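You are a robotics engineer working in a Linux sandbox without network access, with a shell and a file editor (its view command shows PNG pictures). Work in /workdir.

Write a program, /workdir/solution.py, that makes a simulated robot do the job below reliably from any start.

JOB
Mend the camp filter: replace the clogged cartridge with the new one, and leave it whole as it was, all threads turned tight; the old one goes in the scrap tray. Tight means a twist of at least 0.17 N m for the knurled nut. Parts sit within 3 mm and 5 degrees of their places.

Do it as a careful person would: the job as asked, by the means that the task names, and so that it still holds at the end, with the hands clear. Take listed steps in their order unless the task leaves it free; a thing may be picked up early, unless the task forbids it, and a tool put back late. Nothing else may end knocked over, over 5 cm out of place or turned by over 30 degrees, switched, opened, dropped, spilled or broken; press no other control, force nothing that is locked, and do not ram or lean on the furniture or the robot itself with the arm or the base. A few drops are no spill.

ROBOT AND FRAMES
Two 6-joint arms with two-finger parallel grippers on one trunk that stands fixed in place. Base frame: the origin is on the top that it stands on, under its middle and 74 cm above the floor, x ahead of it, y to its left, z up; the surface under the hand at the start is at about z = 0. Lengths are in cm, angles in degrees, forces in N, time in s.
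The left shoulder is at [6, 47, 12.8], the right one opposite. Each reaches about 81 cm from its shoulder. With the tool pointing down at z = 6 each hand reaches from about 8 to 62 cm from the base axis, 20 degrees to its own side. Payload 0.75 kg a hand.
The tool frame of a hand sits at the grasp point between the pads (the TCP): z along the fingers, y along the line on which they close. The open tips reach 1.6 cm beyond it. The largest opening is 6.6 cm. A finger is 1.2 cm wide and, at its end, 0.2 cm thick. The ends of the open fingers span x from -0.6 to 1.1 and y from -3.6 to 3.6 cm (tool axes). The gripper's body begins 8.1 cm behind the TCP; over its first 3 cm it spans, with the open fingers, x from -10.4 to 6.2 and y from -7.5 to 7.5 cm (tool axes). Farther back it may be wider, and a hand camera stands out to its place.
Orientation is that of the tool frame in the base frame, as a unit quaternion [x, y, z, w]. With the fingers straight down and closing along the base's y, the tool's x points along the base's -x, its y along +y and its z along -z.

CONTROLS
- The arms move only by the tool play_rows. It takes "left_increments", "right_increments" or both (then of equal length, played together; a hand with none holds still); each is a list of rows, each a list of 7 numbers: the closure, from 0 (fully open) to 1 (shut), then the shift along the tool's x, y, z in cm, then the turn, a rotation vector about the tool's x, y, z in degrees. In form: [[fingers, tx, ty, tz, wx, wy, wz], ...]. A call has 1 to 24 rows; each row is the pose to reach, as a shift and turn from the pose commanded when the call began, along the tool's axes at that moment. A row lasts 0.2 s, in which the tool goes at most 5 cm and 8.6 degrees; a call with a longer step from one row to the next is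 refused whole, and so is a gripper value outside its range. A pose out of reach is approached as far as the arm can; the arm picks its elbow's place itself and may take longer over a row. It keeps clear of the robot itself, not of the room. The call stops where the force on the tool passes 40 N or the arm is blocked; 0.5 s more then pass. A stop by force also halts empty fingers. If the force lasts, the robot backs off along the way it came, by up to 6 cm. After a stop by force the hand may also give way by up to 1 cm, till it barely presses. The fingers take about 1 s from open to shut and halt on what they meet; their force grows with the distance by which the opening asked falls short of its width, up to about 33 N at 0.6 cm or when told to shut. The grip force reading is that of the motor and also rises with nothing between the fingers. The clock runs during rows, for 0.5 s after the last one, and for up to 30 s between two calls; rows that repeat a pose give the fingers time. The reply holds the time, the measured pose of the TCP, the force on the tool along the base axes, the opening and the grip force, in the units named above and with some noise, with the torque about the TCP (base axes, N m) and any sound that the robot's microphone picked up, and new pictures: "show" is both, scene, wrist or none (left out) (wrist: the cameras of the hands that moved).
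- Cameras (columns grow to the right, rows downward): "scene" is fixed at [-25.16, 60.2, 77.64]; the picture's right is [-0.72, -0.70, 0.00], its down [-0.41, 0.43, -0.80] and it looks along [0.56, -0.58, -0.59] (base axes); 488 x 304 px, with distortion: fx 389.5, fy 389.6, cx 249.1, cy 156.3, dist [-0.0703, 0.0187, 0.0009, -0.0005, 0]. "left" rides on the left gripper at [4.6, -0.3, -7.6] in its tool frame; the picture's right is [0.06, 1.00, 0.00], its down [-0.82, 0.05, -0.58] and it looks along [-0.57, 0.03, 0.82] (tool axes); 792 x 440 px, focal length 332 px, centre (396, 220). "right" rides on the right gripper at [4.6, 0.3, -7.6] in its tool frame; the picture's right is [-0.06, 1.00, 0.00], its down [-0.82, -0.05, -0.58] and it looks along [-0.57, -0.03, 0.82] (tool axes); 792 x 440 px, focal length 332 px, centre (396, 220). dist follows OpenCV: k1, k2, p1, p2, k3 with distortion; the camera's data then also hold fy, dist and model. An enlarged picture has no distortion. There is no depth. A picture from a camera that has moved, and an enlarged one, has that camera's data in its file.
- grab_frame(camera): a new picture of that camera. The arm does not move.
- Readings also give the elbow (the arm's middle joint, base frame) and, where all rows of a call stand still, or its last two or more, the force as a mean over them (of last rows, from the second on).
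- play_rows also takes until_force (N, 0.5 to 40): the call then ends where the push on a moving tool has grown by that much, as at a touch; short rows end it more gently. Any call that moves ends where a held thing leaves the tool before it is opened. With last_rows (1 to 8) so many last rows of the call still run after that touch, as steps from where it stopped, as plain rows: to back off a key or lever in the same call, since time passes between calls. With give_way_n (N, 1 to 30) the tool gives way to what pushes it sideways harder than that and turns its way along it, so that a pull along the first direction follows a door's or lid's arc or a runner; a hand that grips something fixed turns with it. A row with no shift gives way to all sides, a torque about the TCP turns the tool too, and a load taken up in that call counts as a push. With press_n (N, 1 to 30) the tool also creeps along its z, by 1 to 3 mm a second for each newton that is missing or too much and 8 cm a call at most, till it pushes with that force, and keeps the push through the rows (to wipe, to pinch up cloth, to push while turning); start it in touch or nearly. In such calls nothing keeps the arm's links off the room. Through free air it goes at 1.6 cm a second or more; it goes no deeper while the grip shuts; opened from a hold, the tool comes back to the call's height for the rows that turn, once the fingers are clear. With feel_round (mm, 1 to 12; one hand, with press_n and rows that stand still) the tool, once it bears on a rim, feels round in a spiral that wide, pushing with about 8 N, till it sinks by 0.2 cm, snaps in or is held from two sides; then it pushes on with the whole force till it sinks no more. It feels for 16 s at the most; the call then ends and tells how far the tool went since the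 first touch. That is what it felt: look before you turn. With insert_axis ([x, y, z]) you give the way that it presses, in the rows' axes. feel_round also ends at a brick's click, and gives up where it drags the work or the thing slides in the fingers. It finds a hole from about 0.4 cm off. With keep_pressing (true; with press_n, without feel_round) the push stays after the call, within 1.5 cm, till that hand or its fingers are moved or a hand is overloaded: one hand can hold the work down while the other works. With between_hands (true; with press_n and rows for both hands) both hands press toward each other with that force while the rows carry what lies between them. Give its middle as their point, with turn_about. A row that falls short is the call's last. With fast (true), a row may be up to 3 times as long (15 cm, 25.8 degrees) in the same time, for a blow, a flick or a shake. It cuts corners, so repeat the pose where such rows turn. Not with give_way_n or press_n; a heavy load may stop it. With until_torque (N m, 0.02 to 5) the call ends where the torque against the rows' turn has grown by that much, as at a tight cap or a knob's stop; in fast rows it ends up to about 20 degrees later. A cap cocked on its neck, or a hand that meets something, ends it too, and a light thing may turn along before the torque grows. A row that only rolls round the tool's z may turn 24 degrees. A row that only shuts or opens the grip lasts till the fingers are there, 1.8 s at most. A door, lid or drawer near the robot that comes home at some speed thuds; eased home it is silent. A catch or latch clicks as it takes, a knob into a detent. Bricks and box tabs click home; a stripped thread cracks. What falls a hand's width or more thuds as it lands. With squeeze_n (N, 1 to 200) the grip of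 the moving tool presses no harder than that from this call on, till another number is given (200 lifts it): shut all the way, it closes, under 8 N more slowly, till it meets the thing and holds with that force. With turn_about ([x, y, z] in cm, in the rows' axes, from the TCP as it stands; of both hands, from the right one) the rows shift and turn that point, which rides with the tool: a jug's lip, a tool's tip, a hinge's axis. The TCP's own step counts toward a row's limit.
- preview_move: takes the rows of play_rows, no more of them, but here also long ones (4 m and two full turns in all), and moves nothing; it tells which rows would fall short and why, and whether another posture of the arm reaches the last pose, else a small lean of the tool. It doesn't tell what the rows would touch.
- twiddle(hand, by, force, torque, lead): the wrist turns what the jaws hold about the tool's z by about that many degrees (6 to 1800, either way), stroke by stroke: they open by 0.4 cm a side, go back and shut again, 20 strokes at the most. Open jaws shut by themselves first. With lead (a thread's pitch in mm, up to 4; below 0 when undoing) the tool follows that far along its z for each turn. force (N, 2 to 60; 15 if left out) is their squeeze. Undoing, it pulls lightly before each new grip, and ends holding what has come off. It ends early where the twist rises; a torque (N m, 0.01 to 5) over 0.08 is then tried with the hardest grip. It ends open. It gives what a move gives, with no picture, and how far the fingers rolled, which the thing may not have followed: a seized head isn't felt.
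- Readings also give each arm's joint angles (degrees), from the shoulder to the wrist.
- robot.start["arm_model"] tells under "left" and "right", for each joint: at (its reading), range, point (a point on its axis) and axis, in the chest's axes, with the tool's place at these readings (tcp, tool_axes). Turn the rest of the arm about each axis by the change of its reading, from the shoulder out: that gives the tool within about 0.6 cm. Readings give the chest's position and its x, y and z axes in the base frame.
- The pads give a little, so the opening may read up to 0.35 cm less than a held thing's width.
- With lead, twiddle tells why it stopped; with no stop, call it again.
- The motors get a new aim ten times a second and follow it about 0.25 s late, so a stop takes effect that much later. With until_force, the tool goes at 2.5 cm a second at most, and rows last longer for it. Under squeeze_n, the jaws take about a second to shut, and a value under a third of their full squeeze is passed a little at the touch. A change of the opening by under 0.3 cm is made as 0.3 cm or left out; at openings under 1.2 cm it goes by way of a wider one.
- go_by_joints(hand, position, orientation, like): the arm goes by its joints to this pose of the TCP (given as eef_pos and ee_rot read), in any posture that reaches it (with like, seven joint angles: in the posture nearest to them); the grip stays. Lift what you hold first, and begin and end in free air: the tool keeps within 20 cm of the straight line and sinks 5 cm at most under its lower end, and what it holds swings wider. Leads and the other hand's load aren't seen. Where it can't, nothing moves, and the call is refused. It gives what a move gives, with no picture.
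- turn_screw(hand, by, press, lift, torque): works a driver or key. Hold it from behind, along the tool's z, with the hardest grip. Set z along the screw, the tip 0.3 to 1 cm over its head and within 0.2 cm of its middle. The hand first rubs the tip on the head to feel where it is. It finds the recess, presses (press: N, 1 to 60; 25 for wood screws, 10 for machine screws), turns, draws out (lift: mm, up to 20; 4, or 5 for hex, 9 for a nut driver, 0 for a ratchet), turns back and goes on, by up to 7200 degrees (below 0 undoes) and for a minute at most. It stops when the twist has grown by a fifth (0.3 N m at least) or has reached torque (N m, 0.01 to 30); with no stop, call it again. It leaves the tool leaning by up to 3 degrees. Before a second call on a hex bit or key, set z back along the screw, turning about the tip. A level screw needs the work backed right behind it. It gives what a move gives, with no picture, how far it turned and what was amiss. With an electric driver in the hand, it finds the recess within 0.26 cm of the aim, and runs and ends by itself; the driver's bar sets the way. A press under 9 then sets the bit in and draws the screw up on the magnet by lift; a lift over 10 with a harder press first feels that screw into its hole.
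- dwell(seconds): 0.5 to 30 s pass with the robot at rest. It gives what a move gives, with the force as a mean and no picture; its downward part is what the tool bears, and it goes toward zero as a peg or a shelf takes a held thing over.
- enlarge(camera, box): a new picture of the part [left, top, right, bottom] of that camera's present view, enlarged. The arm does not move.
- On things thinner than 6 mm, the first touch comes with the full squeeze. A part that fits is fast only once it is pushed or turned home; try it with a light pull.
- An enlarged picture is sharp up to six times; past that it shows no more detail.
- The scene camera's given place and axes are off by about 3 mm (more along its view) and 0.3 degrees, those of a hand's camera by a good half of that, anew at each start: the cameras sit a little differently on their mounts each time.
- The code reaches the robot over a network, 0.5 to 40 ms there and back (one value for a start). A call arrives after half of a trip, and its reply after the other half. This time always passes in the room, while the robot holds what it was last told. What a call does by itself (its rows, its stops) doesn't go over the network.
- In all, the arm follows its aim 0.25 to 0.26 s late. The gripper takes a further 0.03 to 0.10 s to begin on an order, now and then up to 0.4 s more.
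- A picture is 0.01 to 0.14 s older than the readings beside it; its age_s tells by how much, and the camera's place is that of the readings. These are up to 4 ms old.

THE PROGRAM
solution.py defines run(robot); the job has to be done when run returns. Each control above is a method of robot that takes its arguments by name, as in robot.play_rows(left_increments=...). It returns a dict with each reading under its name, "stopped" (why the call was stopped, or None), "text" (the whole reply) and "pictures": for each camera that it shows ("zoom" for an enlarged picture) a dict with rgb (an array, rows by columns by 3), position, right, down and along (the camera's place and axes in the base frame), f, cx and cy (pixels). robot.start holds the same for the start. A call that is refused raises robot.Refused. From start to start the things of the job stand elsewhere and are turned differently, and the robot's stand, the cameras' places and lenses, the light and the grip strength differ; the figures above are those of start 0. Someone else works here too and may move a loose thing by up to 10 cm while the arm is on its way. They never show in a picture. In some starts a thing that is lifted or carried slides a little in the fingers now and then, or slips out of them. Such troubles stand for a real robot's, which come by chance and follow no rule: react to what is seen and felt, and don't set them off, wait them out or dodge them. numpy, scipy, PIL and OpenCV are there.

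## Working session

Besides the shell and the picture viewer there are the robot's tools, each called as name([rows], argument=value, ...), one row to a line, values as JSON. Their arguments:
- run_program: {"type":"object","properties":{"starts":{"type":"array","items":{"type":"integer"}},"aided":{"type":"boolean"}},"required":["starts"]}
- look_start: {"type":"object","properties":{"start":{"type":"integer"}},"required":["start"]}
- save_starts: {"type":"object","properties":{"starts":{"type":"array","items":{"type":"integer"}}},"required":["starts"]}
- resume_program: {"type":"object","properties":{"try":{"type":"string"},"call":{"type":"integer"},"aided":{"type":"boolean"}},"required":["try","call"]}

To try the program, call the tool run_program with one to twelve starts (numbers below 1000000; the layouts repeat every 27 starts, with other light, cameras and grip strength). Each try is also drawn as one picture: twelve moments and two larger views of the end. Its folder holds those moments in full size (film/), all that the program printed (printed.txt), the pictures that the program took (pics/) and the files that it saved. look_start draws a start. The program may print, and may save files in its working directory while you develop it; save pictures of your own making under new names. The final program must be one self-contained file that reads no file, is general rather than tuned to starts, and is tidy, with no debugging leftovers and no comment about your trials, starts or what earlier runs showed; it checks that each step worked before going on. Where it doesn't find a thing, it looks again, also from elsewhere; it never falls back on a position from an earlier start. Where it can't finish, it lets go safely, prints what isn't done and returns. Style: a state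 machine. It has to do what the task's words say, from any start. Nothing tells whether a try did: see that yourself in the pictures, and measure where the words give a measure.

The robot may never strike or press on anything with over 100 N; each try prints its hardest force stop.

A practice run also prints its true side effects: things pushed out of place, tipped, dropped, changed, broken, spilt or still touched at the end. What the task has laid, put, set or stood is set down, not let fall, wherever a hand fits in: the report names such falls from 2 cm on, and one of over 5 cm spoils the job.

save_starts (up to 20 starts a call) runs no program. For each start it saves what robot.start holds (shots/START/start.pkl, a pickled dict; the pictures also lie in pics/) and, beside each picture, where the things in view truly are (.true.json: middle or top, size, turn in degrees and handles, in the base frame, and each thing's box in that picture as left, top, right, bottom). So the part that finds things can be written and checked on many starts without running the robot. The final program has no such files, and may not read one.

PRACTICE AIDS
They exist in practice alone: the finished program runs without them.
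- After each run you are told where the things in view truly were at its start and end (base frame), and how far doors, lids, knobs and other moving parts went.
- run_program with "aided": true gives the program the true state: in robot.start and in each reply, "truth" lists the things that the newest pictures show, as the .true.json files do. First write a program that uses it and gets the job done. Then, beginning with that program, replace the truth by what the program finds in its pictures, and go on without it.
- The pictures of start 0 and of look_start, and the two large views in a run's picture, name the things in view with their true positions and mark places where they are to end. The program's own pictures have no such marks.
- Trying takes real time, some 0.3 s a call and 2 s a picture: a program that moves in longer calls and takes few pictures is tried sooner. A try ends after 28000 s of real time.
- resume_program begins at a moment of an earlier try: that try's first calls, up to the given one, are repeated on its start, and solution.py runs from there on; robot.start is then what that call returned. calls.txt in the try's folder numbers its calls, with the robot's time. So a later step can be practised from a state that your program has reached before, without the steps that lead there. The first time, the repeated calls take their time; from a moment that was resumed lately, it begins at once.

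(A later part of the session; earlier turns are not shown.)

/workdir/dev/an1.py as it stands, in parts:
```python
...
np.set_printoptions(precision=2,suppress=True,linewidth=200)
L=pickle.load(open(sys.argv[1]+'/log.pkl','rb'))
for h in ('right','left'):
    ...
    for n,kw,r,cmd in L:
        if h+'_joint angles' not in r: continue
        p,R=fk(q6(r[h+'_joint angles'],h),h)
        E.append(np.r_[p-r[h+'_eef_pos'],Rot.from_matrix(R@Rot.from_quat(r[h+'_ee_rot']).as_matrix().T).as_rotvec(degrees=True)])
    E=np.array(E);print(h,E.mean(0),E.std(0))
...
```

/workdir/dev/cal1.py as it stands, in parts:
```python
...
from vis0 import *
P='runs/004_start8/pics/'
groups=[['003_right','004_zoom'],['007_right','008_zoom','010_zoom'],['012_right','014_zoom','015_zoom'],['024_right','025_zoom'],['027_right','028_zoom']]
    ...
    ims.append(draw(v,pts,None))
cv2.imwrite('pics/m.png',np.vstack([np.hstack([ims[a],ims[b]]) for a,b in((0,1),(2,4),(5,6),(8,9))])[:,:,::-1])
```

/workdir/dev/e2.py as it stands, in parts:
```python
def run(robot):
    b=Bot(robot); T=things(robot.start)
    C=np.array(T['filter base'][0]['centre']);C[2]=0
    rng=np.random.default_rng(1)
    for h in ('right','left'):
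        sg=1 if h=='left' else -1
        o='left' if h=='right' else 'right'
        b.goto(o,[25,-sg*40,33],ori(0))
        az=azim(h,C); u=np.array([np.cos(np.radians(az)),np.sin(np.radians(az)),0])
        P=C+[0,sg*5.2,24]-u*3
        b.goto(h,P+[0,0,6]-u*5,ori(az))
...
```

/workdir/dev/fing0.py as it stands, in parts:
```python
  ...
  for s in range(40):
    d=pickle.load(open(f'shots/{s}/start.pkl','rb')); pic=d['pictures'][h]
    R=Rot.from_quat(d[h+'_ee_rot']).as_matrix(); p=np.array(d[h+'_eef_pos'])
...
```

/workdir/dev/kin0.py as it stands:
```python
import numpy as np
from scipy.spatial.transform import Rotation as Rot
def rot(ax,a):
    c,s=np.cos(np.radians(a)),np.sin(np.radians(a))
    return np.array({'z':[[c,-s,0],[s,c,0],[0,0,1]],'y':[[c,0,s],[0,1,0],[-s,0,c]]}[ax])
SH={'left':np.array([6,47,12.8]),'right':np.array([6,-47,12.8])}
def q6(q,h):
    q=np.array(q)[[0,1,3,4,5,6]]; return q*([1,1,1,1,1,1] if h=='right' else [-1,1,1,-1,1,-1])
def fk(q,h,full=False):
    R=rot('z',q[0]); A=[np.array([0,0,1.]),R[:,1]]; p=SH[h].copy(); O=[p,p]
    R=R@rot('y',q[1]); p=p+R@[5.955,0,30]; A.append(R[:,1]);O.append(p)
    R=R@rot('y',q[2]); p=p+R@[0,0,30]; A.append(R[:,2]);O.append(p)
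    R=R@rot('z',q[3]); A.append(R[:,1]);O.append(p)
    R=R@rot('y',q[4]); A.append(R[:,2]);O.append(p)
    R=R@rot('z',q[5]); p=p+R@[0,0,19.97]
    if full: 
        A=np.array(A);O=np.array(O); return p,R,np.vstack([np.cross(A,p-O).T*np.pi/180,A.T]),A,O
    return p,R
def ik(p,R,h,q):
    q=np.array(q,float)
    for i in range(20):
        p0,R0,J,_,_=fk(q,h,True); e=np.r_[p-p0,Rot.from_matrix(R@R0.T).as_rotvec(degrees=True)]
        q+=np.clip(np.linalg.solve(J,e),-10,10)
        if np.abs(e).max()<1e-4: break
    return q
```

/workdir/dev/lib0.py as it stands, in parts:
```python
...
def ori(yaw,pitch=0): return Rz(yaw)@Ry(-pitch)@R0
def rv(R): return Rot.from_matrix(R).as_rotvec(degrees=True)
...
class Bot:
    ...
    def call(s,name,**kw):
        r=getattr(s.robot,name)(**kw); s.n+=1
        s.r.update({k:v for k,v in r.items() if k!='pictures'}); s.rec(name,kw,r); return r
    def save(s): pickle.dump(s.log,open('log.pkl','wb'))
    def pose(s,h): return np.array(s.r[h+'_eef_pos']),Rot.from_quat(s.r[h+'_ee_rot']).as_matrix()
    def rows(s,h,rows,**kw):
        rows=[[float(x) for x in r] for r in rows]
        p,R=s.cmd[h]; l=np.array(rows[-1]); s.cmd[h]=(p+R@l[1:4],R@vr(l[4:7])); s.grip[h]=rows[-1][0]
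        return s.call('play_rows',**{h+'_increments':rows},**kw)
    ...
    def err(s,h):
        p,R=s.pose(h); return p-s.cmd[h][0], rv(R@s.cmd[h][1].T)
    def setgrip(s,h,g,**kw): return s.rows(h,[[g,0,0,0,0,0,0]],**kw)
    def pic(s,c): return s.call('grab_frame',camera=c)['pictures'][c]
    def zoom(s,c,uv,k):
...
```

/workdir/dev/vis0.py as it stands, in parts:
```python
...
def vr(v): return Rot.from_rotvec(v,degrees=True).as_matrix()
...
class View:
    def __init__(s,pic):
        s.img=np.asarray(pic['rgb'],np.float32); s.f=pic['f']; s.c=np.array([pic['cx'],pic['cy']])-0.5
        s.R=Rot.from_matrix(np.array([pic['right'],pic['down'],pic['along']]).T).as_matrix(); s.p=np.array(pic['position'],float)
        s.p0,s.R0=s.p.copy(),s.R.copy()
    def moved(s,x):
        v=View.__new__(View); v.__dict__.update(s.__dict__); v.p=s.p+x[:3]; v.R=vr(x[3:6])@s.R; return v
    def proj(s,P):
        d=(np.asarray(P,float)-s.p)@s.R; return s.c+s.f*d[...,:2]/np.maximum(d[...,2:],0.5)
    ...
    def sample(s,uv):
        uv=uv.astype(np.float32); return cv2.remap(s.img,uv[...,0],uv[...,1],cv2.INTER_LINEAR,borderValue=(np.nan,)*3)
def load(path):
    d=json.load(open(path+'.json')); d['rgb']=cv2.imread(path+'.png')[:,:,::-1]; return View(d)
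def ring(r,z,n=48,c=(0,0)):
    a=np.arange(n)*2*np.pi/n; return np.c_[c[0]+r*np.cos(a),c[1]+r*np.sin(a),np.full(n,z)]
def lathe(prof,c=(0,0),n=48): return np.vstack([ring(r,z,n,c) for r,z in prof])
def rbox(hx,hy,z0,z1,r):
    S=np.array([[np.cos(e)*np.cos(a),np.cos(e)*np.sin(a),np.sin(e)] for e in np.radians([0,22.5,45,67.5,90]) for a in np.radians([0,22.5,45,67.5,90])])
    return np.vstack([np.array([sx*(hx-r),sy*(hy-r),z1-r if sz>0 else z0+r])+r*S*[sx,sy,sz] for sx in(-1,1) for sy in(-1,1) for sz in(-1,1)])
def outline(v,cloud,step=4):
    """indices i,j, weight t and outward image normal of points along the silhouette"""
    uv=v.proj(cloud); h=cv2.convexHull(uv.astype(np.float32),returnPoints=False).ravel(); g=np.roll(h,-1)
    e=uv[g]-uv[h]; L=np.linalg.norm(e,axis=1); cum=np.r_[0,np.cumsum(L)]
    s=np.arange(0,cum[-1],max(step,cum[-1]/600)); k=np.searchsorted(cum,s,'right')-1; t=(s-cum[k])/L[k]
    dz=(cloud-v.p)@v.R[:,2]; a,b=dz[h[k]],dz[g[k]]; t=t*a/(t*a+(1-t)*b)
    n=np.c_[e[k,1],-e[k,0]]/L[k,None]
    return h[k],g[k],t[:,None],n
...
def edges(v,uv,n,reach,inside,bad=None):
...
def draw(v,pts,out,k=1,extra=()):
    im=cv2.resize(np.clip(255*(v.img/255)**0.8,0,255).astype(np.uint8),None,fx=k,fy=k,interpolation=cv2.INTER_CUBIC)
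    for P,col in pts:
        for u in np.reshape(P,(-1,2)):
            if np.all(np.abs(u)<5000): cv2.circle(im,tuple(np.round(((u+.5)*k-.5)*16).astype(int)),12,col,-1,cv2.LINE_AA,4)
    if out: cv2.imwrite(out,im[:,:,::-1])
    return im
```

```bash
cd /workdir; cat > dev/an2.py <<'EOF'
import sys,pickle,glob; sys.path.insert(0,'dev')
from kin0 import *
from vis0 import *
run=sys.argv[1]
L=pickle.load(open(run+'/log.pkl','rb'))
C=np.array([x for x in L[0][2]['truth'] if x['name']=='filter base'][0]['centre']);C[2]=0
files=sorted(f[:-4] for f in glob.glob(run+'/pics/*.png') if not f.split('/')[-1].startswith('000'))
md=[rbox(6,9.5,0,3,.45)+C]+[lathe([(1.14,18.5),(1.24,18.6),(1.24,19.6),(1.14,19.7)],(0,y))+C for y in(-5.2,5.2)]
def fit(v,x):
    for reach in (25,14,8,4,3,2,2):
        w=v.moved(x); P=[];N=[];E=[]
        for k,cl in enumerate(md):
            i,j,t,n=outline(w,cl,3); p=cl[i]*(1-t)+cl[j]*t
            e,ok=edges(w,w.proj(p),n,reach,blue,dark)
            if k==0 and reach<5:
                d=w.p-p; d/=np.linalg.norm(d,axis=1)[:,None]; ok&=(p[:,2]>1.5)
            P.append(p[ok]);N.append(n[ok]);E.append(e[ok])
        P,N,E=map(np.vstack,(P,N,E))
        r=least_squares(lambda z:np.r_[((v.moved(z).proj(P)-E)*N).sum(1),(z-x0)*.3*max(1,reach/2)],x,loss='cauchy',f_scale=max(reach/5,.5)); x=r.x
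    cov=np.linalg.inv(r.jac.T@r.jac)*.4**2
    return x,len(P),np.median(np.abs(r.fun)),np.sqrt(np.diag(cov))
out=[]
logs=[l for l in L if l[0]=='grab_frame']; last=None
k=0; X0={}
for l in L:
    if l[0]!='grab_frame': last=l; continue
    v=load(files[k]); k+=1; h=l[1]['camera']
    x0=X0.get(h,np.zeros(6))
    x,n,med,sd=fit(v,x0)
    if h not in X0: x0=x; x,n,med,sd=fit(v,x0); X0[h]=x
    r=l[2] if h+'_joint angles' in l[2] else last[2]
    q=q6(r[h+'_joint angles'],h); p,R,J,_,_=fk(q,h,True)
    dp=x[:3]+(vr(x[3:])-np.eye(3))@(p-v.p)
    dq=np.linalg.solve(J,np.r_[dp,x[3:]])
    print(h[0],n,'%.2f'%med,'q',q.round(0),'dTCP',dp,'dR',x[3:],'dq',dq,'sd',sd[3:])
    out.append((h,q,dp,x[3:],dq,sd,med,n))
pickle.dump(out,open(run+'/err.pkl','wb'))
EOF
python3 dev/an2.py runs/005_start7 | sed 's/  */ /g'
```

```text
r 203 0.29 q [ 58. 24. 57. -0. 101. -4.] dTCP [0.17 0.28 0.02] dR [-0.99 -2.1 -0.12] dq [ 0.98 0.61 -1.01 -2.3 0.12 0.75] sd [0.04 0.03 0.04]
r 199 0.30 q [ 58. 22. 58. -0. 101. -3.] dTCP [0.17 0.33 0.01] dR [-0.97 -2.07 -0.21] dq [ 1.02 0.71 -1.12 -2.3 0.16 0.82] sd [0.05 0.03 0.05]
r 209 0.30 q [ 58. 25. 57. -0. 101. -3.] dTCP [0.15 0.3 0.01] dR [-0.96 -2.11 -0.15] dq [ 1. 0.62 -1.01 -2.3 0.11 0.8 ] sd [0.04 0.03 0.04]
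r 198 0.32 q [ 58. 22. 57. -0. 101. -4.] dTCP [0.16 0.29 0.05] dR [-0.95 -2.07 -0.21] dq [ 0.99 0.62 -1.08 -2.29 0.17 0.79] sd [0.05 0.03 0.05]
r 199 0.31 q [ 58. 23. 56. -0. 101. -4.] dTCP [0.17 0.33 0.02] dR [-0.98 -2.04 -0.16] dq [ 0.99 0.73 -1.21 -2.27 0.22 0.74] sd [0.05 0.03 0.04]
r 189 0.33 q [ 58. 23. 57. -0. 101. -4.] dTCP [0.18 0.34 0.02] dR [-0.99 -2.08 -0.17] dq [ 1.01 0.78 -1.26 -2.31 0.23 0.78] sd [0.05 0.03 0.05]
r 201 0.31 q [ 58. 23. 57. -0. 101. -3.] dTCP [0.2 0.31 0.03] dR [-1.01 -2.13 -0.29] dq [ 0.98 0.72 -1.2 -2.36 0.21 0.87] sd [0.05 0.03 0.04]
r 199 0.34 q [ 58. 22. 58. -0. 101. -3.] dTCP [0.18 0.33 0.05] dR [-0.99 -2.08 -0.21] dq [ 1.02 0.75 -1.26 -2.32 0.26 0.81] sd [0.05 0.03 0.05]
r 202 0.30 q [ 58. 24. 57. -1. 101. -3.] dTCP [0.16 0.32 0.01] dR [-1.01 -2.14 -0.14] dq [ 1.02 0.68 -1.1 -2.34 0.16 0.81] sd [0.04 0.03 0.04]
r 208 0.38 q [ 58. 24. 57. -0. 101. 57.] dTCP [-0.29 0.27 -0.11] dR [-0.75 -7.93 -0.14] dq [ 3.48 -3.03 5. -7.11 -5.49 2.56] sd [0.03 0.03 0.05]
r 240 0.13 q [ 58. 24. 57. -0. 101. 27.] dTCP [0.1 0.29 0.05] dR [-0.81 -2.26 -0.04] dq [ 1.07 0.34 -0.65 -2.35 -0.18 0.74] sd [0.02 0.03 0.03]
r 251 0.32 q [ 58. 24. 57. -0. 101. -33.] dTCP [0.18 0.35 0.06] dR [-1.04 -2.19 -0.04] dq [ 1.05 0.79 -1.37 -2.41 0.31 0.73] sd [0.05 0.02 0.04]
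r 201 0.22 q [ 58. 24. 57. -0. 101. -63.] dTCP [0.2 0.41 0.04] dR [-1.19 -2.12 0. ] dq [ 1.08 1.08 -1.79 -2.44 0.6 0.7 ] sd [0.06 0.02 0.04]
r 108 0.13 q [ 55. 7. 66. -0. 103. -1.] dTCP [ 0.19 0.32 -0.03] dR [-0.82 -2.21 -0.4 ] dq [ 1.24 0.34 -0.34 -2.45 -0.57 0.94] sd [0.1 0.04 0.08]
r 120 0.13 q [62. -7. 97. 0. 83. -6.] dTCP [ 0.27 0.32 -0.04] dR [-0.57 -2.34 0.3 ] dq [ 1.25 0.39 -0.31 -2.45 -0.68 0.95] sd [0.04 0.05 0.1 ]
r 117 0.16 q [58. 10. 68. -1. 97. 7.] dTCP [0.15 0.28 0.06] dR [-0.82 -2.27 -0.2 ] dq [ 1.2 0.34 -0.53 -2.48 -0.28 0.92] sd [0.08 0.03 0.07]
r 144 0.14 q [65. 7. 79. -2. 77. 4.] dTCP [ 0.15 0.35 -0.02] dR [-0.39 -2.3 0.33] dq [ 1.05 0.33 -0.23 -2.43 -0.71 0.61] sd [0.03 0.04 0.08]
r 95 0.14 q [ 61. -16. 103. -4. 75. 10.] dTCP [0.25 0.26 0.07] dR [-0.53 -2.28 0.33] dq [ 1.28 0.23 -0.12 -2.54 -0.7 0.93] sd [0.07 0.05 0.11]
r 119 0.13 q [66. -5. 85. -1. 83. 2.] dTCP [0.14 0.31 0.07] dR [-0.38 -2.33 -0.13] dq [ 1.36 0.27 -0.28 -2.65 -0.57 1.07] sd [0.04 0.05 0.1 ]
r 157 0.11 q [60. 10. 76. 1. 78. -6.] dTCP [ 0.17 0.34 -0.03] dR [-0.6 -2.22 0.32] dq [ 1.04 0.38 -0.37 -2.39 -0.6 0.58] sd [0.03 0.02 0.06]
r 127 0.10 q [66. 1. 82. -2. 85. 5.] dTCP [ 0.24 0.35 -0.04] dR [-0.4 -2.34 0.24] dq [ 1.1 0.4 -0.29 -2.44 -0.67 0.59] sd [0.04 0.04 0.1 ]
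r 137 0.22 q [61. 17. 54. -3. 94. 8.] dTCP [ 0.12 0.34 -0. ] dR [-0.55 -2.13 -0.29] dq [ 1.08 0.38 -0.39 -2.41 -0.51 0.65] sd [0.03 0.04 0.07]
r 136 0.15 q [ 66. 20. 47. 0. 107. -6.] dTCP [ 0.08 0.41 -0.02] dR [-0.46 -2.19 -0.53] dq [ 1.15 0.69 -1.01 -2.46 -0.15 0.72] sd [0.04 0.04 0.08]
l 204 0.33 q [-58. 24. 57. -0. 101. 4.] dTCP [0.12 0.08 0.11] dR [-0.05 0.76 -2.07] dq [ 0.44 0.38 -0.8 -0.62 0.79 2.41] sd [0.05 0.03 0.05]
l 216 0.25 q [-58. 22. 58. -0. 101. 3.] dTCP [0.12 0.09 0.15] dR [-0.06 0.7 -2.12] dq [ 0.46 0.32 -0.8 -0.65 0.79 2.46] sd [0.05 0.03 0.04]
l 205 0.29 q [-58. 21. 58. -0. 101. 3.] dTCP [0.12 0.09 0.15] dR [-0.08 0.68 -2.07] dq [ 0.46 0.31 -0.76 -0.64 0.75 2.41] sd [0.05 0.03 0.05]
l 226 0.25 q [-58. 24. 56. -0. 101. 3.] dTCP [0.12 0.08 0.1 ] dR [-0.04 0.78 -2.13] dq [ 0.44 0.38 -0.79 -0.63 0.79 2.46] sd [0.05 0.02 0.03]
l 221 0.33 q [-58. 24. 56. -0. 102. 3.] dTCP [0.15 0.06 0.13] dR [-0.08 0.71 -2.05] dq [ 0.45 0.4 -0.9 -0.6 0.8 2.39] sd [0.05 0.03 0.04]
l 206 0.26 q [-58. 24. 57. 0. 101. 3.] dTCP [0.14 0.07 0.11] dR [-0.04 0.77 -2.09] dq [ 0.45 0.41 -0.86 -0.62 0.82 2.44] sd [0.05 0.02 0.04]
l 224 0.30 q [-58. 23. 57. 0. 101. 3.] dTCP [0.15 0.07 0.12] dR [-0.05 0.77 -2.03] dq [ 0.47 0.42 -0.88 -0.63 0.83 2.39] sd [0.05 0.03 0.04]
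l 209 0.30 q [-58. 22. 58. -0. 100. 4.] dTCP [0.13 0.09 0.14] dR [-0.01 0.66 -2.02] dq [ 0.44 0.35 -0.82 -0.58 0.82 2.35] sd [0.05 0.03 0.05]
l 216 0.35 q [-58. 24. 56. 0. 102. 3.] dTCP [0.13 0.09 0.12] dR [-0.04 0.73 -2. ] dq [ 0.44 0.35 -0.78 -0.58 0.78 2.35] sd [0.06 0.03 0.05]
l 140 0.11 q [-58. 24. 57. 0. 101. 63.] dTCP [ 0.09 -0.07 0.09] dR [ 0.03 0.81 -2.2 ] dq [ 0.31 0.73 -1.34 -0.62 1.06 2.42] sd [0.06 0.02 0.04]
l 226 0.18 q [-58. 23. 57. 0. 101. 33.] dTCP [0.13 0.05 0.17] dR [-0.07 0.69 -2.13] dq [ 0.4 0.4 -0.95 -0.56 0.85 2.45] sd [0.04 0.02 0.04]
l 168 0.09 q [-58. 23. 57. 0. 101. -27.] dTCP [0.07 0.19 0.18] dR [-0.18 0.6 -2.15] dq [ 0.43 -0.09 -0.21 -0.55 0.46 2.49] sd [0.03 0.03 0.03]
l 201 0.21 q [-58. 23. 58. -0. 101. -57.] dTCP [0.01 0.19 0.12] dR [-0.17 0.47 -2.09] dq [ 0.32 -0.25 0.16 -0.45 0.2 2.33] sd [0.02 0.04 0.04]
l 130 0.16 q [-65. 11. 63. 1. 104. -14.] dTCP [0.04 0.09 0.04] dR [-0.01 0.41 -2.28] dq [ 0.31 -0.01 -0.07 -0.44 0.21 2.49] sd [0.04 0.05 0.09]
l 170 0.14 q [-58. 12. 57. -2. 104. 14.] dTCP [0.04 0.1 0.21] dR [ 0.01 0.32 -2.3 ] dq [ 0.39 0.26 -0.81 -0.62 0.8 2.47] sd [0.05 0.04 0.05]
l 114 0.15 q [-63. -18. 108. 2. 72. -7.] dTCP [ 0. 0.22 -0.03] dR [ 0.16 -0.17 -2.01] dq [ 0.51 -0.37 0.37 -0.56 -0.04 2.64] sd [0.05 0.06 0.12]
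l 111 0.19 q [-56. -3. 87. 0. 95. -3.] dTCP [0.04 0.07 0.03] dR [-0.29 0.52 -2.12] dq [ 0.49 -0.04 -0.02 -0.62 0.1 2.55] sd [0.05 0.05 0.09]
l 111 0.14 q [-64. -11. 98. 0. 91. -0.] dTCP [0.04 0.1 0.01] dR [-0.1 0.44 -2.13] dq [ 0.5 -0.08 0.05 -0.54 0.12 2.6 ] sd [0.05 0.06 0.11]
l 104 0.15 q [-65. -4. 92. -0. 87. 2.] dTCP [ 0.13 0.11 -0.02] dR [-0.04 0.33 -2.25] dq [ 0.58 -0.01 0.04 -0.57 0.08 2.82] sd [0.04 0.05 0.11]
l 179 0.17 q [-61. 24. 41. 0. 108. -4.] dTCP [0.11 0.1 0.12] dR [ 0.03 0.42 -2.4 ] dq [ 0.45 0.35 -0.85 -0.67 0.71 2.59] sd [0.04 0.03 0.05]
l 110 0.15 q [-58. -5. 89. 0. 97. 2.] dTCP [0.06 0.06 0.01] dR [-0.3 0.48 -2.17] dq [ 0.47 -0.04 0.02 -0.53 0.02 2.58] sd [0.05 0.05 0.1 ]
l 100 0.16 q [-65. -14. 103. -0. 78. 3.] dTCP [-0. 0.17 0.03] dR [ 0.09 -0.07 -1.99] dq [ 0.39 -0.25 0.18 -0.46 0.15 2.43] sd [0.05 0.06 0.12]
l 111 0.14 q [-66. -4. 86. 1. 92. -10.] dTCP [0.02 0.1 0.01] dR [ 0.05 0.26 -2.12] dq [ 0.38 -0.1 0.08 -0.5 0.11 2.44] sd [0.05 0.06 0.11]
```

```bash
cd /workdir; cat >> dev/vis0.py <<'EOF'
def edges2(v,uv,n,reach,score):
    s=np.arange(-reach-3,reach+3.01,0.5); c=v.sample(uv[:,None]+s[None,:,None]*n[:,None])
    K=len(s)-12; W=lambda o:c[:,o:o+K]
    sc=np.nan_to_num(score((W(1)+W(3)+W(4))/3,(W(8)+W(9)+W(11))/3),nan=-1)
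    g=np.nan_to_num(np.linalg.norm(W(4)-W(8),axis=-1)); g/=g.max(1,keepdims=True)+1e-6
    k=(np.minimum(sc,1)+.3*g-0.3*np.abs(s[6:-6])/reach).argmax(1); I=np.arange(len(uv))
    ok=sc[I,k]>0.5; off=s[6:-6][k]
    for _ in range(2):
        c=v.sample(uv[:,None]+(off[:,None]+np.arange(-2.5,2.51,0.5))[...,None]*n[:,None])
        d=c[:,:2].mean(1)-c[:,-2:].mean(1); g=np.einsum('nsc,nc->ns',c[:,:-1]-c[:,1:],d)
        g=np.clip(g-0.3*g.max(1,keepdims=True),0,None); off=off+np.nan_to_num((g@np.arange(-2.25,2.3,0.5))/(g.sum(1)+1e-9))
    return uv+off[:,None]*n,ok
def darker(i,o): return np.log((o.sum(-1)+15)/(i.sum(-1)+15))/0.7
EOF
cat > dev/fing1.py <<'EOF'
import sys,pickle; sys.path.insert(0,'dev')
from vis0 import *
from kin0 import *
from scipy.sparse import lil_matrix
np.set_printoptions(precision=3)
V=[]
MR={};MP={}
for h in('left','right'):
  Rs=[];ps=[]
  for l in pickle.load(open('runs/005_start7/log.pkl','rb'))+pickle.load(open('runs/005_start34/log.pkl','rb')):
    if h+'_eef_pos' in l[2]: r=l[2]
    if l[0]=='grab_frame' and l[1]['camera']==h:
        pic=l[2]['pictures'][h]; R=Rot.from_quat(r[h+'_ee_rot']).as_matrix()
        Rs.append(R.T@np.array([pic['right'],pic['down'],pic['along']]).T); ps.append(R.T@(pic['position']-np.array(r[h+'_eef_pos'])))
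  MR[h]=Rot.from_matrix(Rs).mean().as_matrix(); MP[h]=np.mean(ps,0); print(h,MP[h],np.std(ps,0),MR[h].T, 'has readings', 'right_eef_pos' in [l for l in pickle.load(open('runs/005_start7/log.pkl','rb')) if l[0]=='grab_frame'][0][2])
  for s in range(40):
    d=pickle.load(open(f'shots/{s}/start.pkl','rb')); v=View(d['pictures'][h]); v.R=MR[h]; v.p=MP[h]; V.append(v)
# finger points at y measured from the pad plane: C1,K2,K1,A0,A1
def pts(s): return np.array([[s[0],s[1],-1.5],[s[2],s[3],s[4]],[s[5],s[6],s[4]],[s[7],s[8],s[4]],[s[9],s[10],-1.5]])
s=np.array([-1.1,0.2,-.6,0,1.6,.7,0,.7,.2,1.7,1.5]); X=np.zeros((len(V),3))
segs=[(0,1,14,.05,.92),(1,2,8,.2,.8),(3,4,14,.1,.9)]
def model(s,sg):
    P=pts(s).copy(); P[:,1]=sg*(P[:,1]+3.3)
    A=np.vstack([P[a]+np.linspace(t0,t1,n)[:,None]*(P[b]-P[a]) for a,b,n,t0,t1 in segs]); T=np.vstack([np.tile(P[b]-P[a],(n,1)) for a,b,n,_,_ in segs])
    return A,T
for it,reach in enumerate((20,20,14,10,6,3,2,2)):
    M=[]
    for v,x in zip(V,X):
        w=v.moved(np.r_[x,0,0,0]); m=[]
        for sg in(-1,1):
            A,T=model(s,sg); uv=w.proj(A); t=w.proj(A+.01*T)-uv; t/=np.linalg.norm(t,axis=1)[:,None]; n=sg*np.c_[t[:,1],-t[:,0]]
            e,ok=edges2(w,uv,n,reach,darker); m.append((e,n,ok))
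        M.append([np.concatenate(a) for a in zip(*m)])
    E,N,OK=[np.array(a) for a in zip(*M)]; RR=np.array([v.R for v in V]); PP=np.array([v.p for v in V])
    def res(z):
        A=np.vstack([model(z[:11],sg)[0] for sg in(-1,1)]); x=z[11:].reshape(-1,3)
        d=np.einsum('vnk,vkj->vnj',A[None]-(PP+x)[:,None],RR); uv=V[0].c+V[0].f*d[...,:2]/d[...,2:]
        return np.r_[(((uv-E)*N).sum(-1)*OK).ravel(),x.ravel()*1.]
    r=least_squares(res,np.r_[s,X.ravel()],loss='soft_l1',f_scale=max(reach/5,.4),max_nfev=12); s=r.x[:11]; X=r.x[11:].reshape(-1,3)
    print(reach,OK.mean(),np.median(np.abs(r.fun[:OK.size][OK.ravel()])),s)
print(pts(s)); print(X[:40].mean(0),X[:40].std(0),X[40:].mean(0),X[40:].std(0),np.abs(X).max(0)); print(X[[7,34,8,47,74,48]])
w=V[48].moved(np.r_[X[48],0,0,0]); draw(w,[(w.proj(model(s,sg)[0]),(0,255,0)) for sg in(-1,1)],'pics/m.png',1)
EOF
time python3 dev/fing1.py
```

```text
left [ 4.665 -0.324 -7.6  ] [0.04  0.031 0.016] [[ 0.06   0.998 -0.   ]
 [-0.817  0.049 -0.575]
 [-0.574  0.035  0.818]] has readings False
right [ 4.672  0.352 -7.57 ] [0.063 0.026 0.021] [[-0.06   0.998 -0.   ]
 [-0.816 -0.049 -0.575]
 [-0.574 -0.034  0.818]] has readings False
20 0.9690972222222223 0.5941759715670603 [-1.085  0.225 -0.296  0.055  1.46   0.169 -0.133  0.849  0.53   1.394  2.366]
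20 0.9779513888888889 0.298973481255036 [-1.239  0.281 -0.127 -0.047  1.456  4.101 -1.725  0.849  0.112  1.36   1.872]
14 0.7871527777777778 0.35436529516783644 [ 5.201 -3.093  3.196 -2.454 -6.316 -3.302  0.083  3.885 -2.18   3.05  -4.997]
10 0.035069444444444445 1.0351946525492624 [ 5.232 -3.041  3.153 -2.45  -6.356 -3.29   0.112  3.921 -2.147  2.98  -5.027]
6 0.03125 0.6631889969774241 [ 5.236 -3.045  3.123 -2.449 -6.37  -3.29   0.112  3.935 -2.145  2.967 -5.067]
3 0.020833333333333332 0.2121989022897755 [ 5.238 -3.045  3.129 -2.452 -6.371 -3.295  0.1    3.94  -2.149  2.955 -5.069]
2 0.02048611111111111 0.16192791799501877 [ 5.247 -3.037  3.152 -2.462 -6.353 -3.301  0.086  3.937 -2.154  2.946 -5.052]
2 0.022569444444444444 0.09879234649691242 [ 5.254 -3.029  3.16  -2.463 -6.351 -3.297  0.094  3.935 -2.156  2.952 -5.046]
[[ 5.254 -3.029 -1.5  ]
 [ 3.16  -2.463 -6.351]
 [-3.297  0.094 -6.351]
 [ 3.935 -2.156 -6.351]
 [ 2.952 -5.046 -1.5  ]]
[-0.058  0.273 -0.059] [0.083 0.058 0.091] [-0.083 -0.287 -0.061] [0.056 0.066 0.043] [0.336 0.545 0.293]
[[-0.085  0.213 -0.079]
 [-0.09   0.166 -0.017]
 [-0.193  0.32  -0.178]
 [-0.077 -0.309 -0.08 ]
 [-0.073 -0.209 -0.023]
 [-0.205 -0.222 -0.082]]
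real	0m20.777s
user	0m35.688s
sys	0m0.655s
```

View /workdir/pics/m.png

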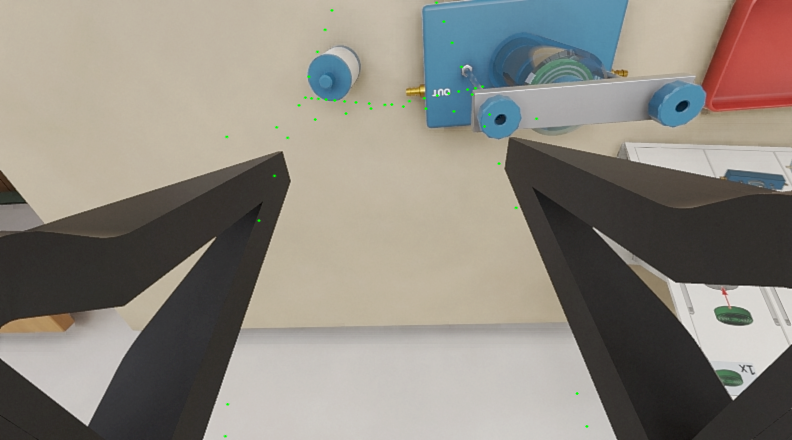

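```bash
cd /workdir; cat > dev/fing1.py <<'EOF'
import sys,pickle; sys.path.insert(0,'dev')
from vis0 import *
from kin0 import *
np.set_printoptions(precision=3)
V=[];idx=[];Wd=[]
for h in('left','right'):
  for s in range(40):
    d=pickle.load(open(f'shots/{s}/start.pkl','rb')); v=View(d['pictures'][h]); R=Rot.from_quat(d[h+'_ee_rot']).as_matrix()
    v.R=R.T@v.R; v.p=R.T@(v.p-d[h+'_eef_pos']); idx.append(len(V)); V.append(v); Wd.append(3.3)
for n,w in (('030_right',4.6),('033_right',2.6)):
  for rep in range(5):
    v=load('runs/004_start8/pics/'+n); v.R=V[48].R; v.p=V[48].p; V.append(v); idx.append(48); Wd.append(w/2)
Wd=np.array(Wd)
def pts(s): return np.array([[s[0],s[1],-1.5],[s[2],s[3],s[4]],[s[5],s[6],s[4]],[s[7],s[8],s[4]],[s[9],s[10],-1.5]])
s0=np.array([-1.1,0.2,-.6,0,1.6,.7,0,.7,.2,1.7,1.5]); s=s0.copy(); X=np.zeros((80,3))
segs=[(0,1,14,.05,.92),(1,2,8,.2,.8),(3,4,14,.1,.9)]
def model(s,sg,w):
    P=pts(s).copy(); P[:,1]=sg*(P[:,1]+w)
    A=np.vstack([P[a]+np.linspace(t0,t1,n)[:,None]*(P[b]-P[a]) for a,b,n,t0,t1 in segs]); T=np.vstack([np.tile(P[b]-P[a],(n,1)) for a,b,n,_,_ in segs])
    return A,T
SG=np.r_[-np.ones(36),np.ones(36)]
for it,reach in enumerate((20,20,14,10,6,3,2,2)):
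    M=[]
    for v,x,wd in zip(V,X[idx],Wd):
        w=v.moved(np.r_[x,0,0,0]); m=[]
        for sg in(-1,1):
            A,T=model(s,sg,wd); uv=w.proj(A); t=w.proj(A+.01*T)-uv; t/=np.linalg.norm(t,axis=1)[:,None]; n=sg*np.c_[t[:,1],-t[:,0]]
            e,ok=edges2(w,uv,n,reach,darker); m.append((e,n,ok))
        M.append([np.concatenate(a) for a in zip(*m)])
    E,N,OK=[np.array(a) for a in zip(*M)]; RR=np.array([v.R for v in V]); PP=np.array([v.p for v in V])
    def res(z):
        A=np.vstack([model(z[:11],sg,0)[0] for sg in(-1,1)]); x=z[11:].reshape(-1,3)
        A=A[None]+(Wd[:,None]*SG)[...,None]*[0,1,0]
        d=np.einsum('vnk,vkj->vnj',A-(PP+x[idx])[:,None],RR); uv=V[0].c+V[0].f*d[...,:2]/d[...,2:]
        return np.r_[(((uv-E)*N).sum(-1)*OK).ravel(),x.ravel()*1.,(z[:11]-s0)*reach*.5]
    r=least_squares(res,np.r_[s,X.ravel()],loss='soft_l1',f_scale=max(reach/5,.4),max_nfev=12); s=r.x[:11]; X=r.x[11:].reshape(-1,3)
    print(reach,OK.mean(),np.median(np.abs(r.fun[:OK.size][OK.ravel()])),s)
print(pts(s)); print(X[:40].mean(0),X[:40].std(0),X[40:].mean(0),X[40:].std(0),np.abs(X).max(0)); print(X[[7,34,8,47,74,48]])
T=PP[:80]+X; print('true',T[:40].mean(0),T[:40].std(0),T[40:].mean(0),T[40:].std(0))
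ims=[]
for k in (48,-1):
    w=V[k].moved(np.r_[X[48],0,0,0]); ims.append(draw(w,[(w.proj(model(s,sg,Wd[k])[0]),(0,255,0)) for sg in(-1,1)],None,1))
cv2.imwrite('pics/m.png',np.hstack(ims)[:,:,::-1])
EOF
time python3 dev/fing1.py; grep -o 'right_width: [0-9.]*' runs/004_start8/printed.txt
```

```text
20 0.971141975308642 0.5474468600656068 [-1.191  0.31  -0.26   0.058  1.522  0.447 -0.107  0.87   0.536  1.525  1.744]
20 0.9777777777777777 0.3576168504331596 [-1.349  0.338 -0.144 -0.035  1.516  0.819 -0.164  0.756  0.275  1.415  1.537]
14 0.9631172839506172 0.30209739734093366 [-1.262  0.29  -0.2   -0.013  1.401  0.922 -0.034  0.719  0.341  1.356  1.528]
10 0.953858024691358 0.24294658610748776 [-1.323  0.323 -0.145 -0.02   1.634  0.784 -0.012  0.769  0.35   1.434  1.698]
6 0.9378086419753087 0.18844191014741135 [-1.301  0.313 -0.134 -0.019  1.646  0.747 -0.016  0.784  0.388  1.411  1.817]
3 0.9265432098765433 0.17710918902912237 [-1.287  0.31  -0.133 -0.02   1.587  0.841 -0.018  0.797  0.367  1.389  1.822]
2 0.9179012345679012 0.1690540346363792 [-1.289  0.314 -0.132 -0.018  1.586  0.755 -0.015  0.793  0.392  1.386  1.837]
2 0.9189814814814815 0.16929878479660748 [-1.289  0.313 -0.13  -0.02   1.583  0.748 -0.018  0.795  0.393  1.394  1.813]
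[[-1.289  0.313 -1.5  ]
 [-0.13  -0.02   1.583]
 [ 0.748 -0.018  1.583]
 [ 0.795  0.393  1.583]
 [ 1.394  1.813 -1.5  ]]
[ 0.033  0.042 -0.093] [0.221 0.135 0.395] [-0.033 -0.017  0.031] [0.182 0.117 0.156] [0.603 0.466 1.831]
[[-0.106  0.161 -0.131]
 [-0.233 -0.135  0.211]
 [ 0.412  0.364 -0.766]
 [-0.094 -0.049 -0.058]
 [-0.436  0.011  0.21 ]
 [-0.13   0.082  0.085]]
true [ 4.684 -0.231 -7.691] [0.222 0.125 0.392] [ 4.619  0.277 -7.53 ] [0.148 0.098 0.155]
right_width: 6.59
right_width: 4.6
right_width: 2.6
right_width: 0.0
real	0m20.825s
user	0m34.618s
sys	0m0.507s
```

View /workdir/pics/m.png

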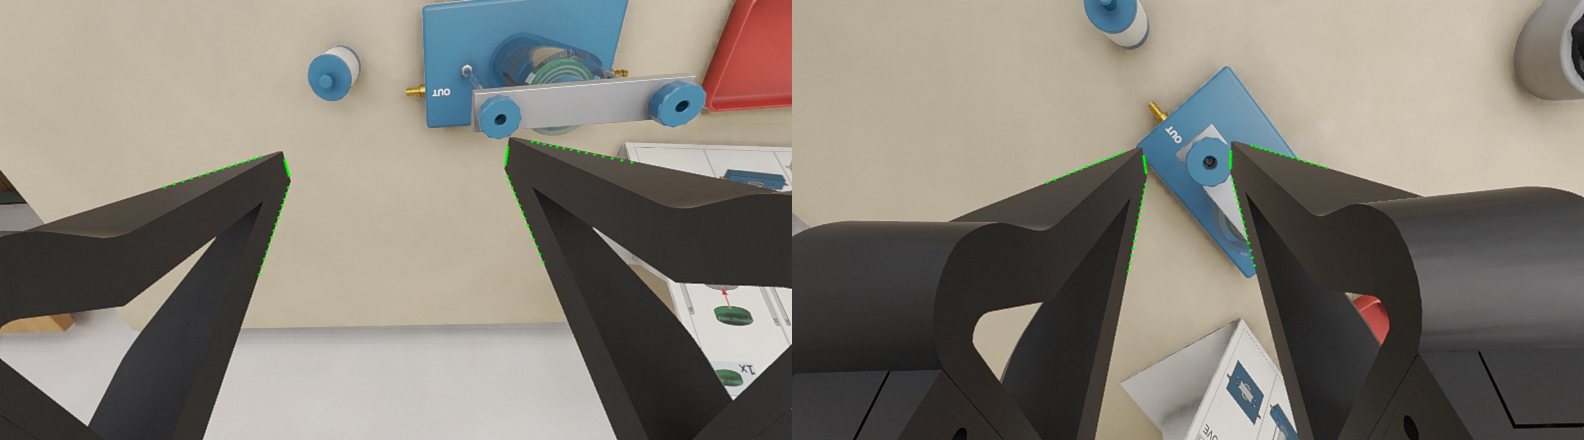

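```bash
cd /workdir; cat > dev/cal2.py <<'EOF'
import sys,pickle,glob; sys.path.insert(0,'dev')
from kin0 import *
from vis0 import *
np.set_printoptions(precision=3)
FP=np.array([[-1.289,.313,-1.5],[-.13,-.02,1.583],[.748,-.018,1.583],[.795,.393,1.583],[1.394,1.813,-1.5]])
segs=[(0,1,8,.05,.92),(1,2,5,.2,.8),(3,4,8,.1,.9)]
def finger(sg,w):
    P=FP.copy(); P[:,1]=sg*(P[:,1]+w)
    return np.vstack([P[a]+np.linspace(t0,t1,n)[:,None]*(P[b]-P[a]) for a,b,n,t0,t1 in segs]),np.vstack([np.tile(P[b]-P[a],(n,1)) for a,b,n,_,_ in segs])
def bl(c): return (c[...,2]-c[...,0])/(c.sum(-1)+20)
def bluer(i,o): return np.where((bl(i)>.06)&(o.sum(-1)>.6*i.sum(-1)),(bl(i)-np.maximum(bl(o),-.02))/.12,0)
def shape(s): return [rbox(6,s[0],0,s[1],s[2])]+[ring(s[3],s[4],16,(0,y)) for y in(-5.2,5.2)]
s=np.array([9.5,3,.45,.32,19.65]); G=np.zeros(3)
data=[]
for run in sys.argv[1:]:
    L=pickle.load(open(run+'/log.pkl','rb')); st=L[0][2]; err=None
    C=np.array([x for x in st['truth'] if x['name']=='filter base'][0]['centre']);C[2]=0
    files=sorted(f[:-4] for f in glob.glob(run+'/pics/*.png') if not f.split('/')[-1].startswith('000'))
    A={}
    for h in('left','right'):
        R=Rot.from_quat(st[h+'_ee_rot']).as_matrix(); pic=st['pictures'][h]
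        A[h]=dict(h=h,C=C,mR=Rot.from_matrix(R.T@np.array([pic['right'],pic['down'],pic['along']]).T).as_matrix(),mp=R.T@(pic['position']-np.array(st[h+'_eef_pos'])),V=[],Q=[],th=np.zeros(12),run=run)
    k=0
    for l in L:
        if l[0]!='grab_frame': last=l[2]; continue
        h=l[1]['camera']; a=A[h]; v=load(files[k]); k+=1
        R=v.R@a['mR'].T; q=ik(v.p-R@a['mp'],R,h,q6(last[h+'_joint angles'],h))
        if np.linalg.norm(v.p-C)<48: a['V'].append(v); a['Q'].append(q)
    data+=[a for a in A.values() if len(a['V'])>8]
def grav(q,h):
    p,R,J,Ax,O=fk(q,h,True); w=O[3]; hc=w+(p-w)*.35
    t=lambda j,P:np.cross(P-O[j],[0,0,-1])@Ax[j]
    return np.array([0,t(1,hc)+.6*t(1,(O[2]+w)/2)+.5*t(1,(O[1]+O[2])/2),t(2,hc)+.6*t(2,(O[2]+w)/2),t(3,hc),t(4,hc),0])
def cam(a,k,th,G):
    q=a['Q'][k]; p,R=fk(q+th[:6]+a['g'][k]*[0,G[0]/60,G[1]/40,G[2]/7,G[2]/7,0],a['h']); v=a['V'][k].moved(np.zeros(6))
    v.p=p+R@(a['mp']+th[6:9])-a['C']; v.R=R@vr(th[9:12])@a['mR']; return v,p-a['C'],R
def match(a,k,reach,md):
    w,p,R=cam(a,k,a['th'],G); out=[]
    for m,cl in enumerate(md):
        if m and reach>8: continue
        i,j,t,n=outline(w,cl,2 if m else 6); P=cl[i]*(1-t)+cl[j]*t
        e,ok=edges2(w,w.proj(P),n,min(reach,4) if m else reach,darker if m else bluer)
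        if m==0 and reach<5: ok&=P[:,2]>1.5
        out.append((m,i[ok],j[ok],t[ok],n[ok],e[ok]))
    fo=[]
    for sg in(-1,1):
        Af,T=finger(sg,3.3); uv=w.proj(Af@R.T+p); t=w.proj((Af+.01*T)@R.T+p)-uv; t/=np.linalg.norm(t,axis=1)[:,None]; n=sg*np.c_[t[:,1],-t[:,0]]
        e,ok=edges2(w,uv,n,min(reach,12),darker); fo.append((Af[ok],n[ok],e[ok]))
    return out,[np.vstack(x) for x in zip(*fo)]
def resid(a,th,G,md,M,split=False):
    r=[];f=[]
    for k,(out,(Af,n2,e2)) in enumerate(M):
        w,p,R=cam(a,k,th,G)
        r.append(np.concatenate([((w.proj(md[m][i]*(1-t)+md[m][j]*t)-e)*n).sum(1) for m,i,j,t,n,e in out]))
        f.append(((w.proj(Af@R.T+p)-e2)*n2).sum(1)*.3)
    if split: return r,f
    return np.concatenate(r+f+[th*([.1]*6+[2]*3+[3]*3)])
for a in data:
    a['g']=[grav(q,a['h']) for q in a['Q']]
    for reach in (30,20,12,8,4,3,2):
        md=shape(s); M=[match(a,k,reach,md) for k in range(len(a['V']))]
        r=least_squares(lambda th:resid(a,th,G,md,M),a['th'],loss='cauchy',f_scale=max(reach/5,.4),max_nfev=8); a['th']=r.x
    a['M']=M; print(a['run'],a['h'],len(a['V']),a['th'],np.median(np.abs(r.fun)))
for useG in (0,1):
  for it in range(2):
    def res(z):
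        md=shape(z[:5]); return np.concatenate([resid(a,z[8+12*i:20+12*i],z[5:8]*useG,md,a['M']) for i,a in enumerate(data)]+[z[5:8]*.01])
    r=least_squares(res,np.r_[s,G,np.concatenate([a['th'] for a in data])],loss='cauchy',f_scale=.4,max_nfev=6); s=r.x[:5];G=r.x[5:8]*useG
    for i,a in enumerate(data): a['th']=r.x[8+12*i:20+12*i]; a['M']=[match(a,k,2,shape(s)) for k in range(len(a['V']))]
    print('shape',s,'G',G,'cost',r.cost,np.median(np.abs(r.fun)))
  for a in data:
    rr,ff=resid(a,a['th'],G,shape(s),a['M'],True); print(a['h'],a['th'],'mount',a['mp'],np.median(np.abs(np.concatenate(rr))).round(2),np.median(np.abs(np.concatenate(ff))).round(2)/.3)
EOF
time python3 dev/cal2.py runs/005_start7 runs/005_start34 runs/005_start8 | sed 's/  */ /g'
```

```text
runs/005_start7 left 23 [ 0.23 -0.114 0.271 -0.49 0.043 2.468 -0.122 0.177 -0.151 0.214 0.104 -0.174] 0.16062324985014437
runs/005_start7 right 23 [ 1.015 0.041 0.11 -2.271 -0.813 0.397 -0.118 -0.028 -0.079 0.022 0.253 0.163] 0.21101063053441177
runs/005_start34 left 23 [ 0.21 0.032 0.051 -0.511 0.142 2.453 -0.268 -0.132 0.192 0.114 0.275 -0.114] 0.14922133465360776
runs/005_start34 right 23 [ 1.222 -0.134 0.331 -2.505 -0.836 0.752 -0.441 0.001 0.198 -0.123 0.065 0.064] 0.17738465920814206
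runs/005_start8 left 16 [-0.877 0.267 -0.538 3.324 1.054 2.478 0.163 0.185 -0.227 0.029 0.259 -0.208] 0.09017288959397424
runs/005_start8 right 23 [-0.998 0.994 -1.603 -0.584 2.717 0.285 -0.191 0.151 0.023 0.283 0.433 0.284] 0.13030237353562532
shape [ 9.523 2.817 0.557 0.332 19.557] G [ 0. -0. -0.] cost 583.1340540606519 0.11920524558829848
shape [ 9.525 2.823 0.568 0.332 19.557] G [-0. -0. -0.] cost 588.1931606069514 0.1185441226560925
left [ 0.287 0.092 0.24 -0.613 0.018 2.535 -0.121 0.151 -0.151 0.101 0.102 -0.241] mount [ 4.685 -0.323 -7.586] 0.26 0.16666666666666669
right [ 0.935 0.292 -0.004 -2.118 -0.779 0.419 -0.121 -0.01 -0.086 0.107 0.286 0.205] mount [ 4.735 0.22 -7.562] 0.27 0.16666666666666669
left [ 0.296 0.21 0.055 -0.677 0.075 2.55 -0.275 -0.159 0.192 -0.015 0.308 -0.186] mount [ 4.691 -0.284 -7.616] 0.25 0.06666666666666667
right [ 1.188 0.086 0.269 -2.441 -0.836 0.8 -0.446 0.007 0.195 -0.098 0.111 0.08 ] mount [ 4.695 0.344 -7.566] 0.28 0.13333333333333333
left [-0.856 0.397 -0.606 3.236 1.113 2.393 0.153 0.181 -0.241 0.011 0.338 -0.216] mount [ 4.696 -0.335 -7.593] 0.22 0.13333333333333333
right [-1.039 1.14 -1.546 -0.502 2.649 0.243 -0.182 0.169 0.025 0.374 0.372 0.328] mount [ 4.746 0.169 -7.593] 0.31 0.13333333333333333
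shape [ 9.523 2.848 0.565 0.332 19.587] G [0.051 0.392 0.078] cost 584.4056073999508 0.11821158673315105
shape [ 9.523 2.848 0.565 0.332 19.587] G [0.051 0.392 0.077] cost 586.2342795102115 0.11835102437427536
left [ 0.289 0.045 -0.216 -0.618 0.087 2.542 -0.123 0.15 -0.149 0.096 0.109 -0.244] mount [ 4.685 -0.323 -7.586] 0.26 0.16666666666666669
right [ 0.935 0.272 -0.513 -2.119 -0.67 0.404 -0.121 -0.011 -0.077 0.107 0.276 0.202] mount [ 4.735 0.22 -7.562] 0.28 0.16666666666666669
left [ 0.303 0.164 -0.401 -0.689 0.141 2.565 -0.277 -0.161 0.193 -0.024 0.315 -0.191] mount [ 4.691 -0.284 -7.616] 0.25 0.06666666666666667
right [ 1.189 0.069 -0.238 -2.441 -0.734 0.792 -0.446 0.006 0.201 -0.1 0.103 0.078] mount [ 4.695 0.344 -7.566] 0.28 0.13333333333333333
left [-0.859 0.418 -1.181 3.248 1.263 2.396 0.151 0.182 -0.241 0.017 0.347 -0.215] mount [ 4.696 -0.335 -7.593] 0.21 0.13333333333333333
right [-1.034 1.101 -1.991 -0.506 2.707 0.258 -0.182 0.168 0.027 0.368 0.367 0.321] mount [ 4.746 0.169 -7.593] 0.31 0.13333333333333333
real	0m44.474s
user	0m57.637s
sys	0m0.655s
```

```bash
cd /workdir; cat > dev/e3.py <<'EOF'
def run(robot):
    b=Bot(robot); h='right'; rec=[]
    def jmove(qa,qb,n,tag):
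        p,R=b.cmd[h]; rows=[]
        for i in range(n):
            P,Q=fk(qa+(qb-qa)*(i+1)/n,h); rows.append([0,*(R.T@(P-p)),*rv(R.T@Q)])
        b.rows(h,rows); note(tag,qb,qb-qa,n)
    def note(tag,qc,d,n):
        q=ik(*b.pose(h),h,q6(b.r[h+'_joint angles'],h)); rec.append((tag,qc.copy(),d.copy(),n,q,q6(b.r[h+'_joint angles'],h),b.r[h+'_force'],b.r[h+'_wrist_torque']))
    q=q6(b.r[h+'_joint angles'],h)
    for r,z,pit in ((35,22,0),(44,22,0),(50,22,0),(50,12,0),(38,10,0),(54,22,20),(52,30,30)):
        p=SH[h]*[1,1,0]+[r*np.cos(.2),r*np.sin(.2),z]; R=ori(11.5,pit)
        out=b.call('go_by_joints',hand=h,position=list(p),orientation=list(Rot.from_matrix(R).as_quat()))
        b.cmd[h]=(p,R); q=ik(p,R,h,q); note('abs',q,q*0,0)
        b.call('dwell',seconds=1); note('dwell',q,q*0,0)
        for sg in ([1,1,-1,1,1,1],[1,1,1,-1,-1,-1]):
          for n in (2,8):
            d=np.array(sg)*[2,3.5,2.5,3,3,3]
            jmove(q,q-d,n,'out'); jmove(q-d,q,n,'back')
        b.call('dwell',seconds=1); note('dwell',q,q*0,0)
    pickle.dump(rec,open('rec.pkl','wb')); b.save()
EOF
cat dev/lib0.py dev/kin0.py dev/e3.py > solution.py
cat > dev/an3.py <<'EOF'
import sys,pickle,numpy as np
np.set_printoptions(precision=2,suppress=True,linewidth=200)
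for k,run in enumerate(sys.argv[1:]):
    rec=pickle.load(open(run+'/rec.pkl','rb')); print(run)
    for i in range(0,len(rec),11):
        G=rec[i:i+11]; lag=np.array([g[4]-g[1] for g in G]); S=np.array([np.sign(g[2]) for g in G])
        if k==0 and i==22:
            for g,l in zip(G,lag): print('  ',g[0],g[3],np.sign(g[2]),l,g[6],g[7])
        up=np.array([lag[S[:,j]>0,j].mean() for j in range(6)]); dn=np.array([lag[S[:,j]<0,j].mean() for j in range(6)])
        sd=np.array([np.r_[lag[S[:,j]>0,j]-up[j],lag[S[:,j]<0,j]-dn[j]].std() for j in range(6)])
        print(G[0][1].round(0)[1:5],'mid',(up+dn)/2,'half',(dn-up)/2,'sd',sd,'abs',lag[0],'creep %.2f'%np.abs(lag[-1]-lag[-2]).max())
EOF
```

```text
(no output)
```

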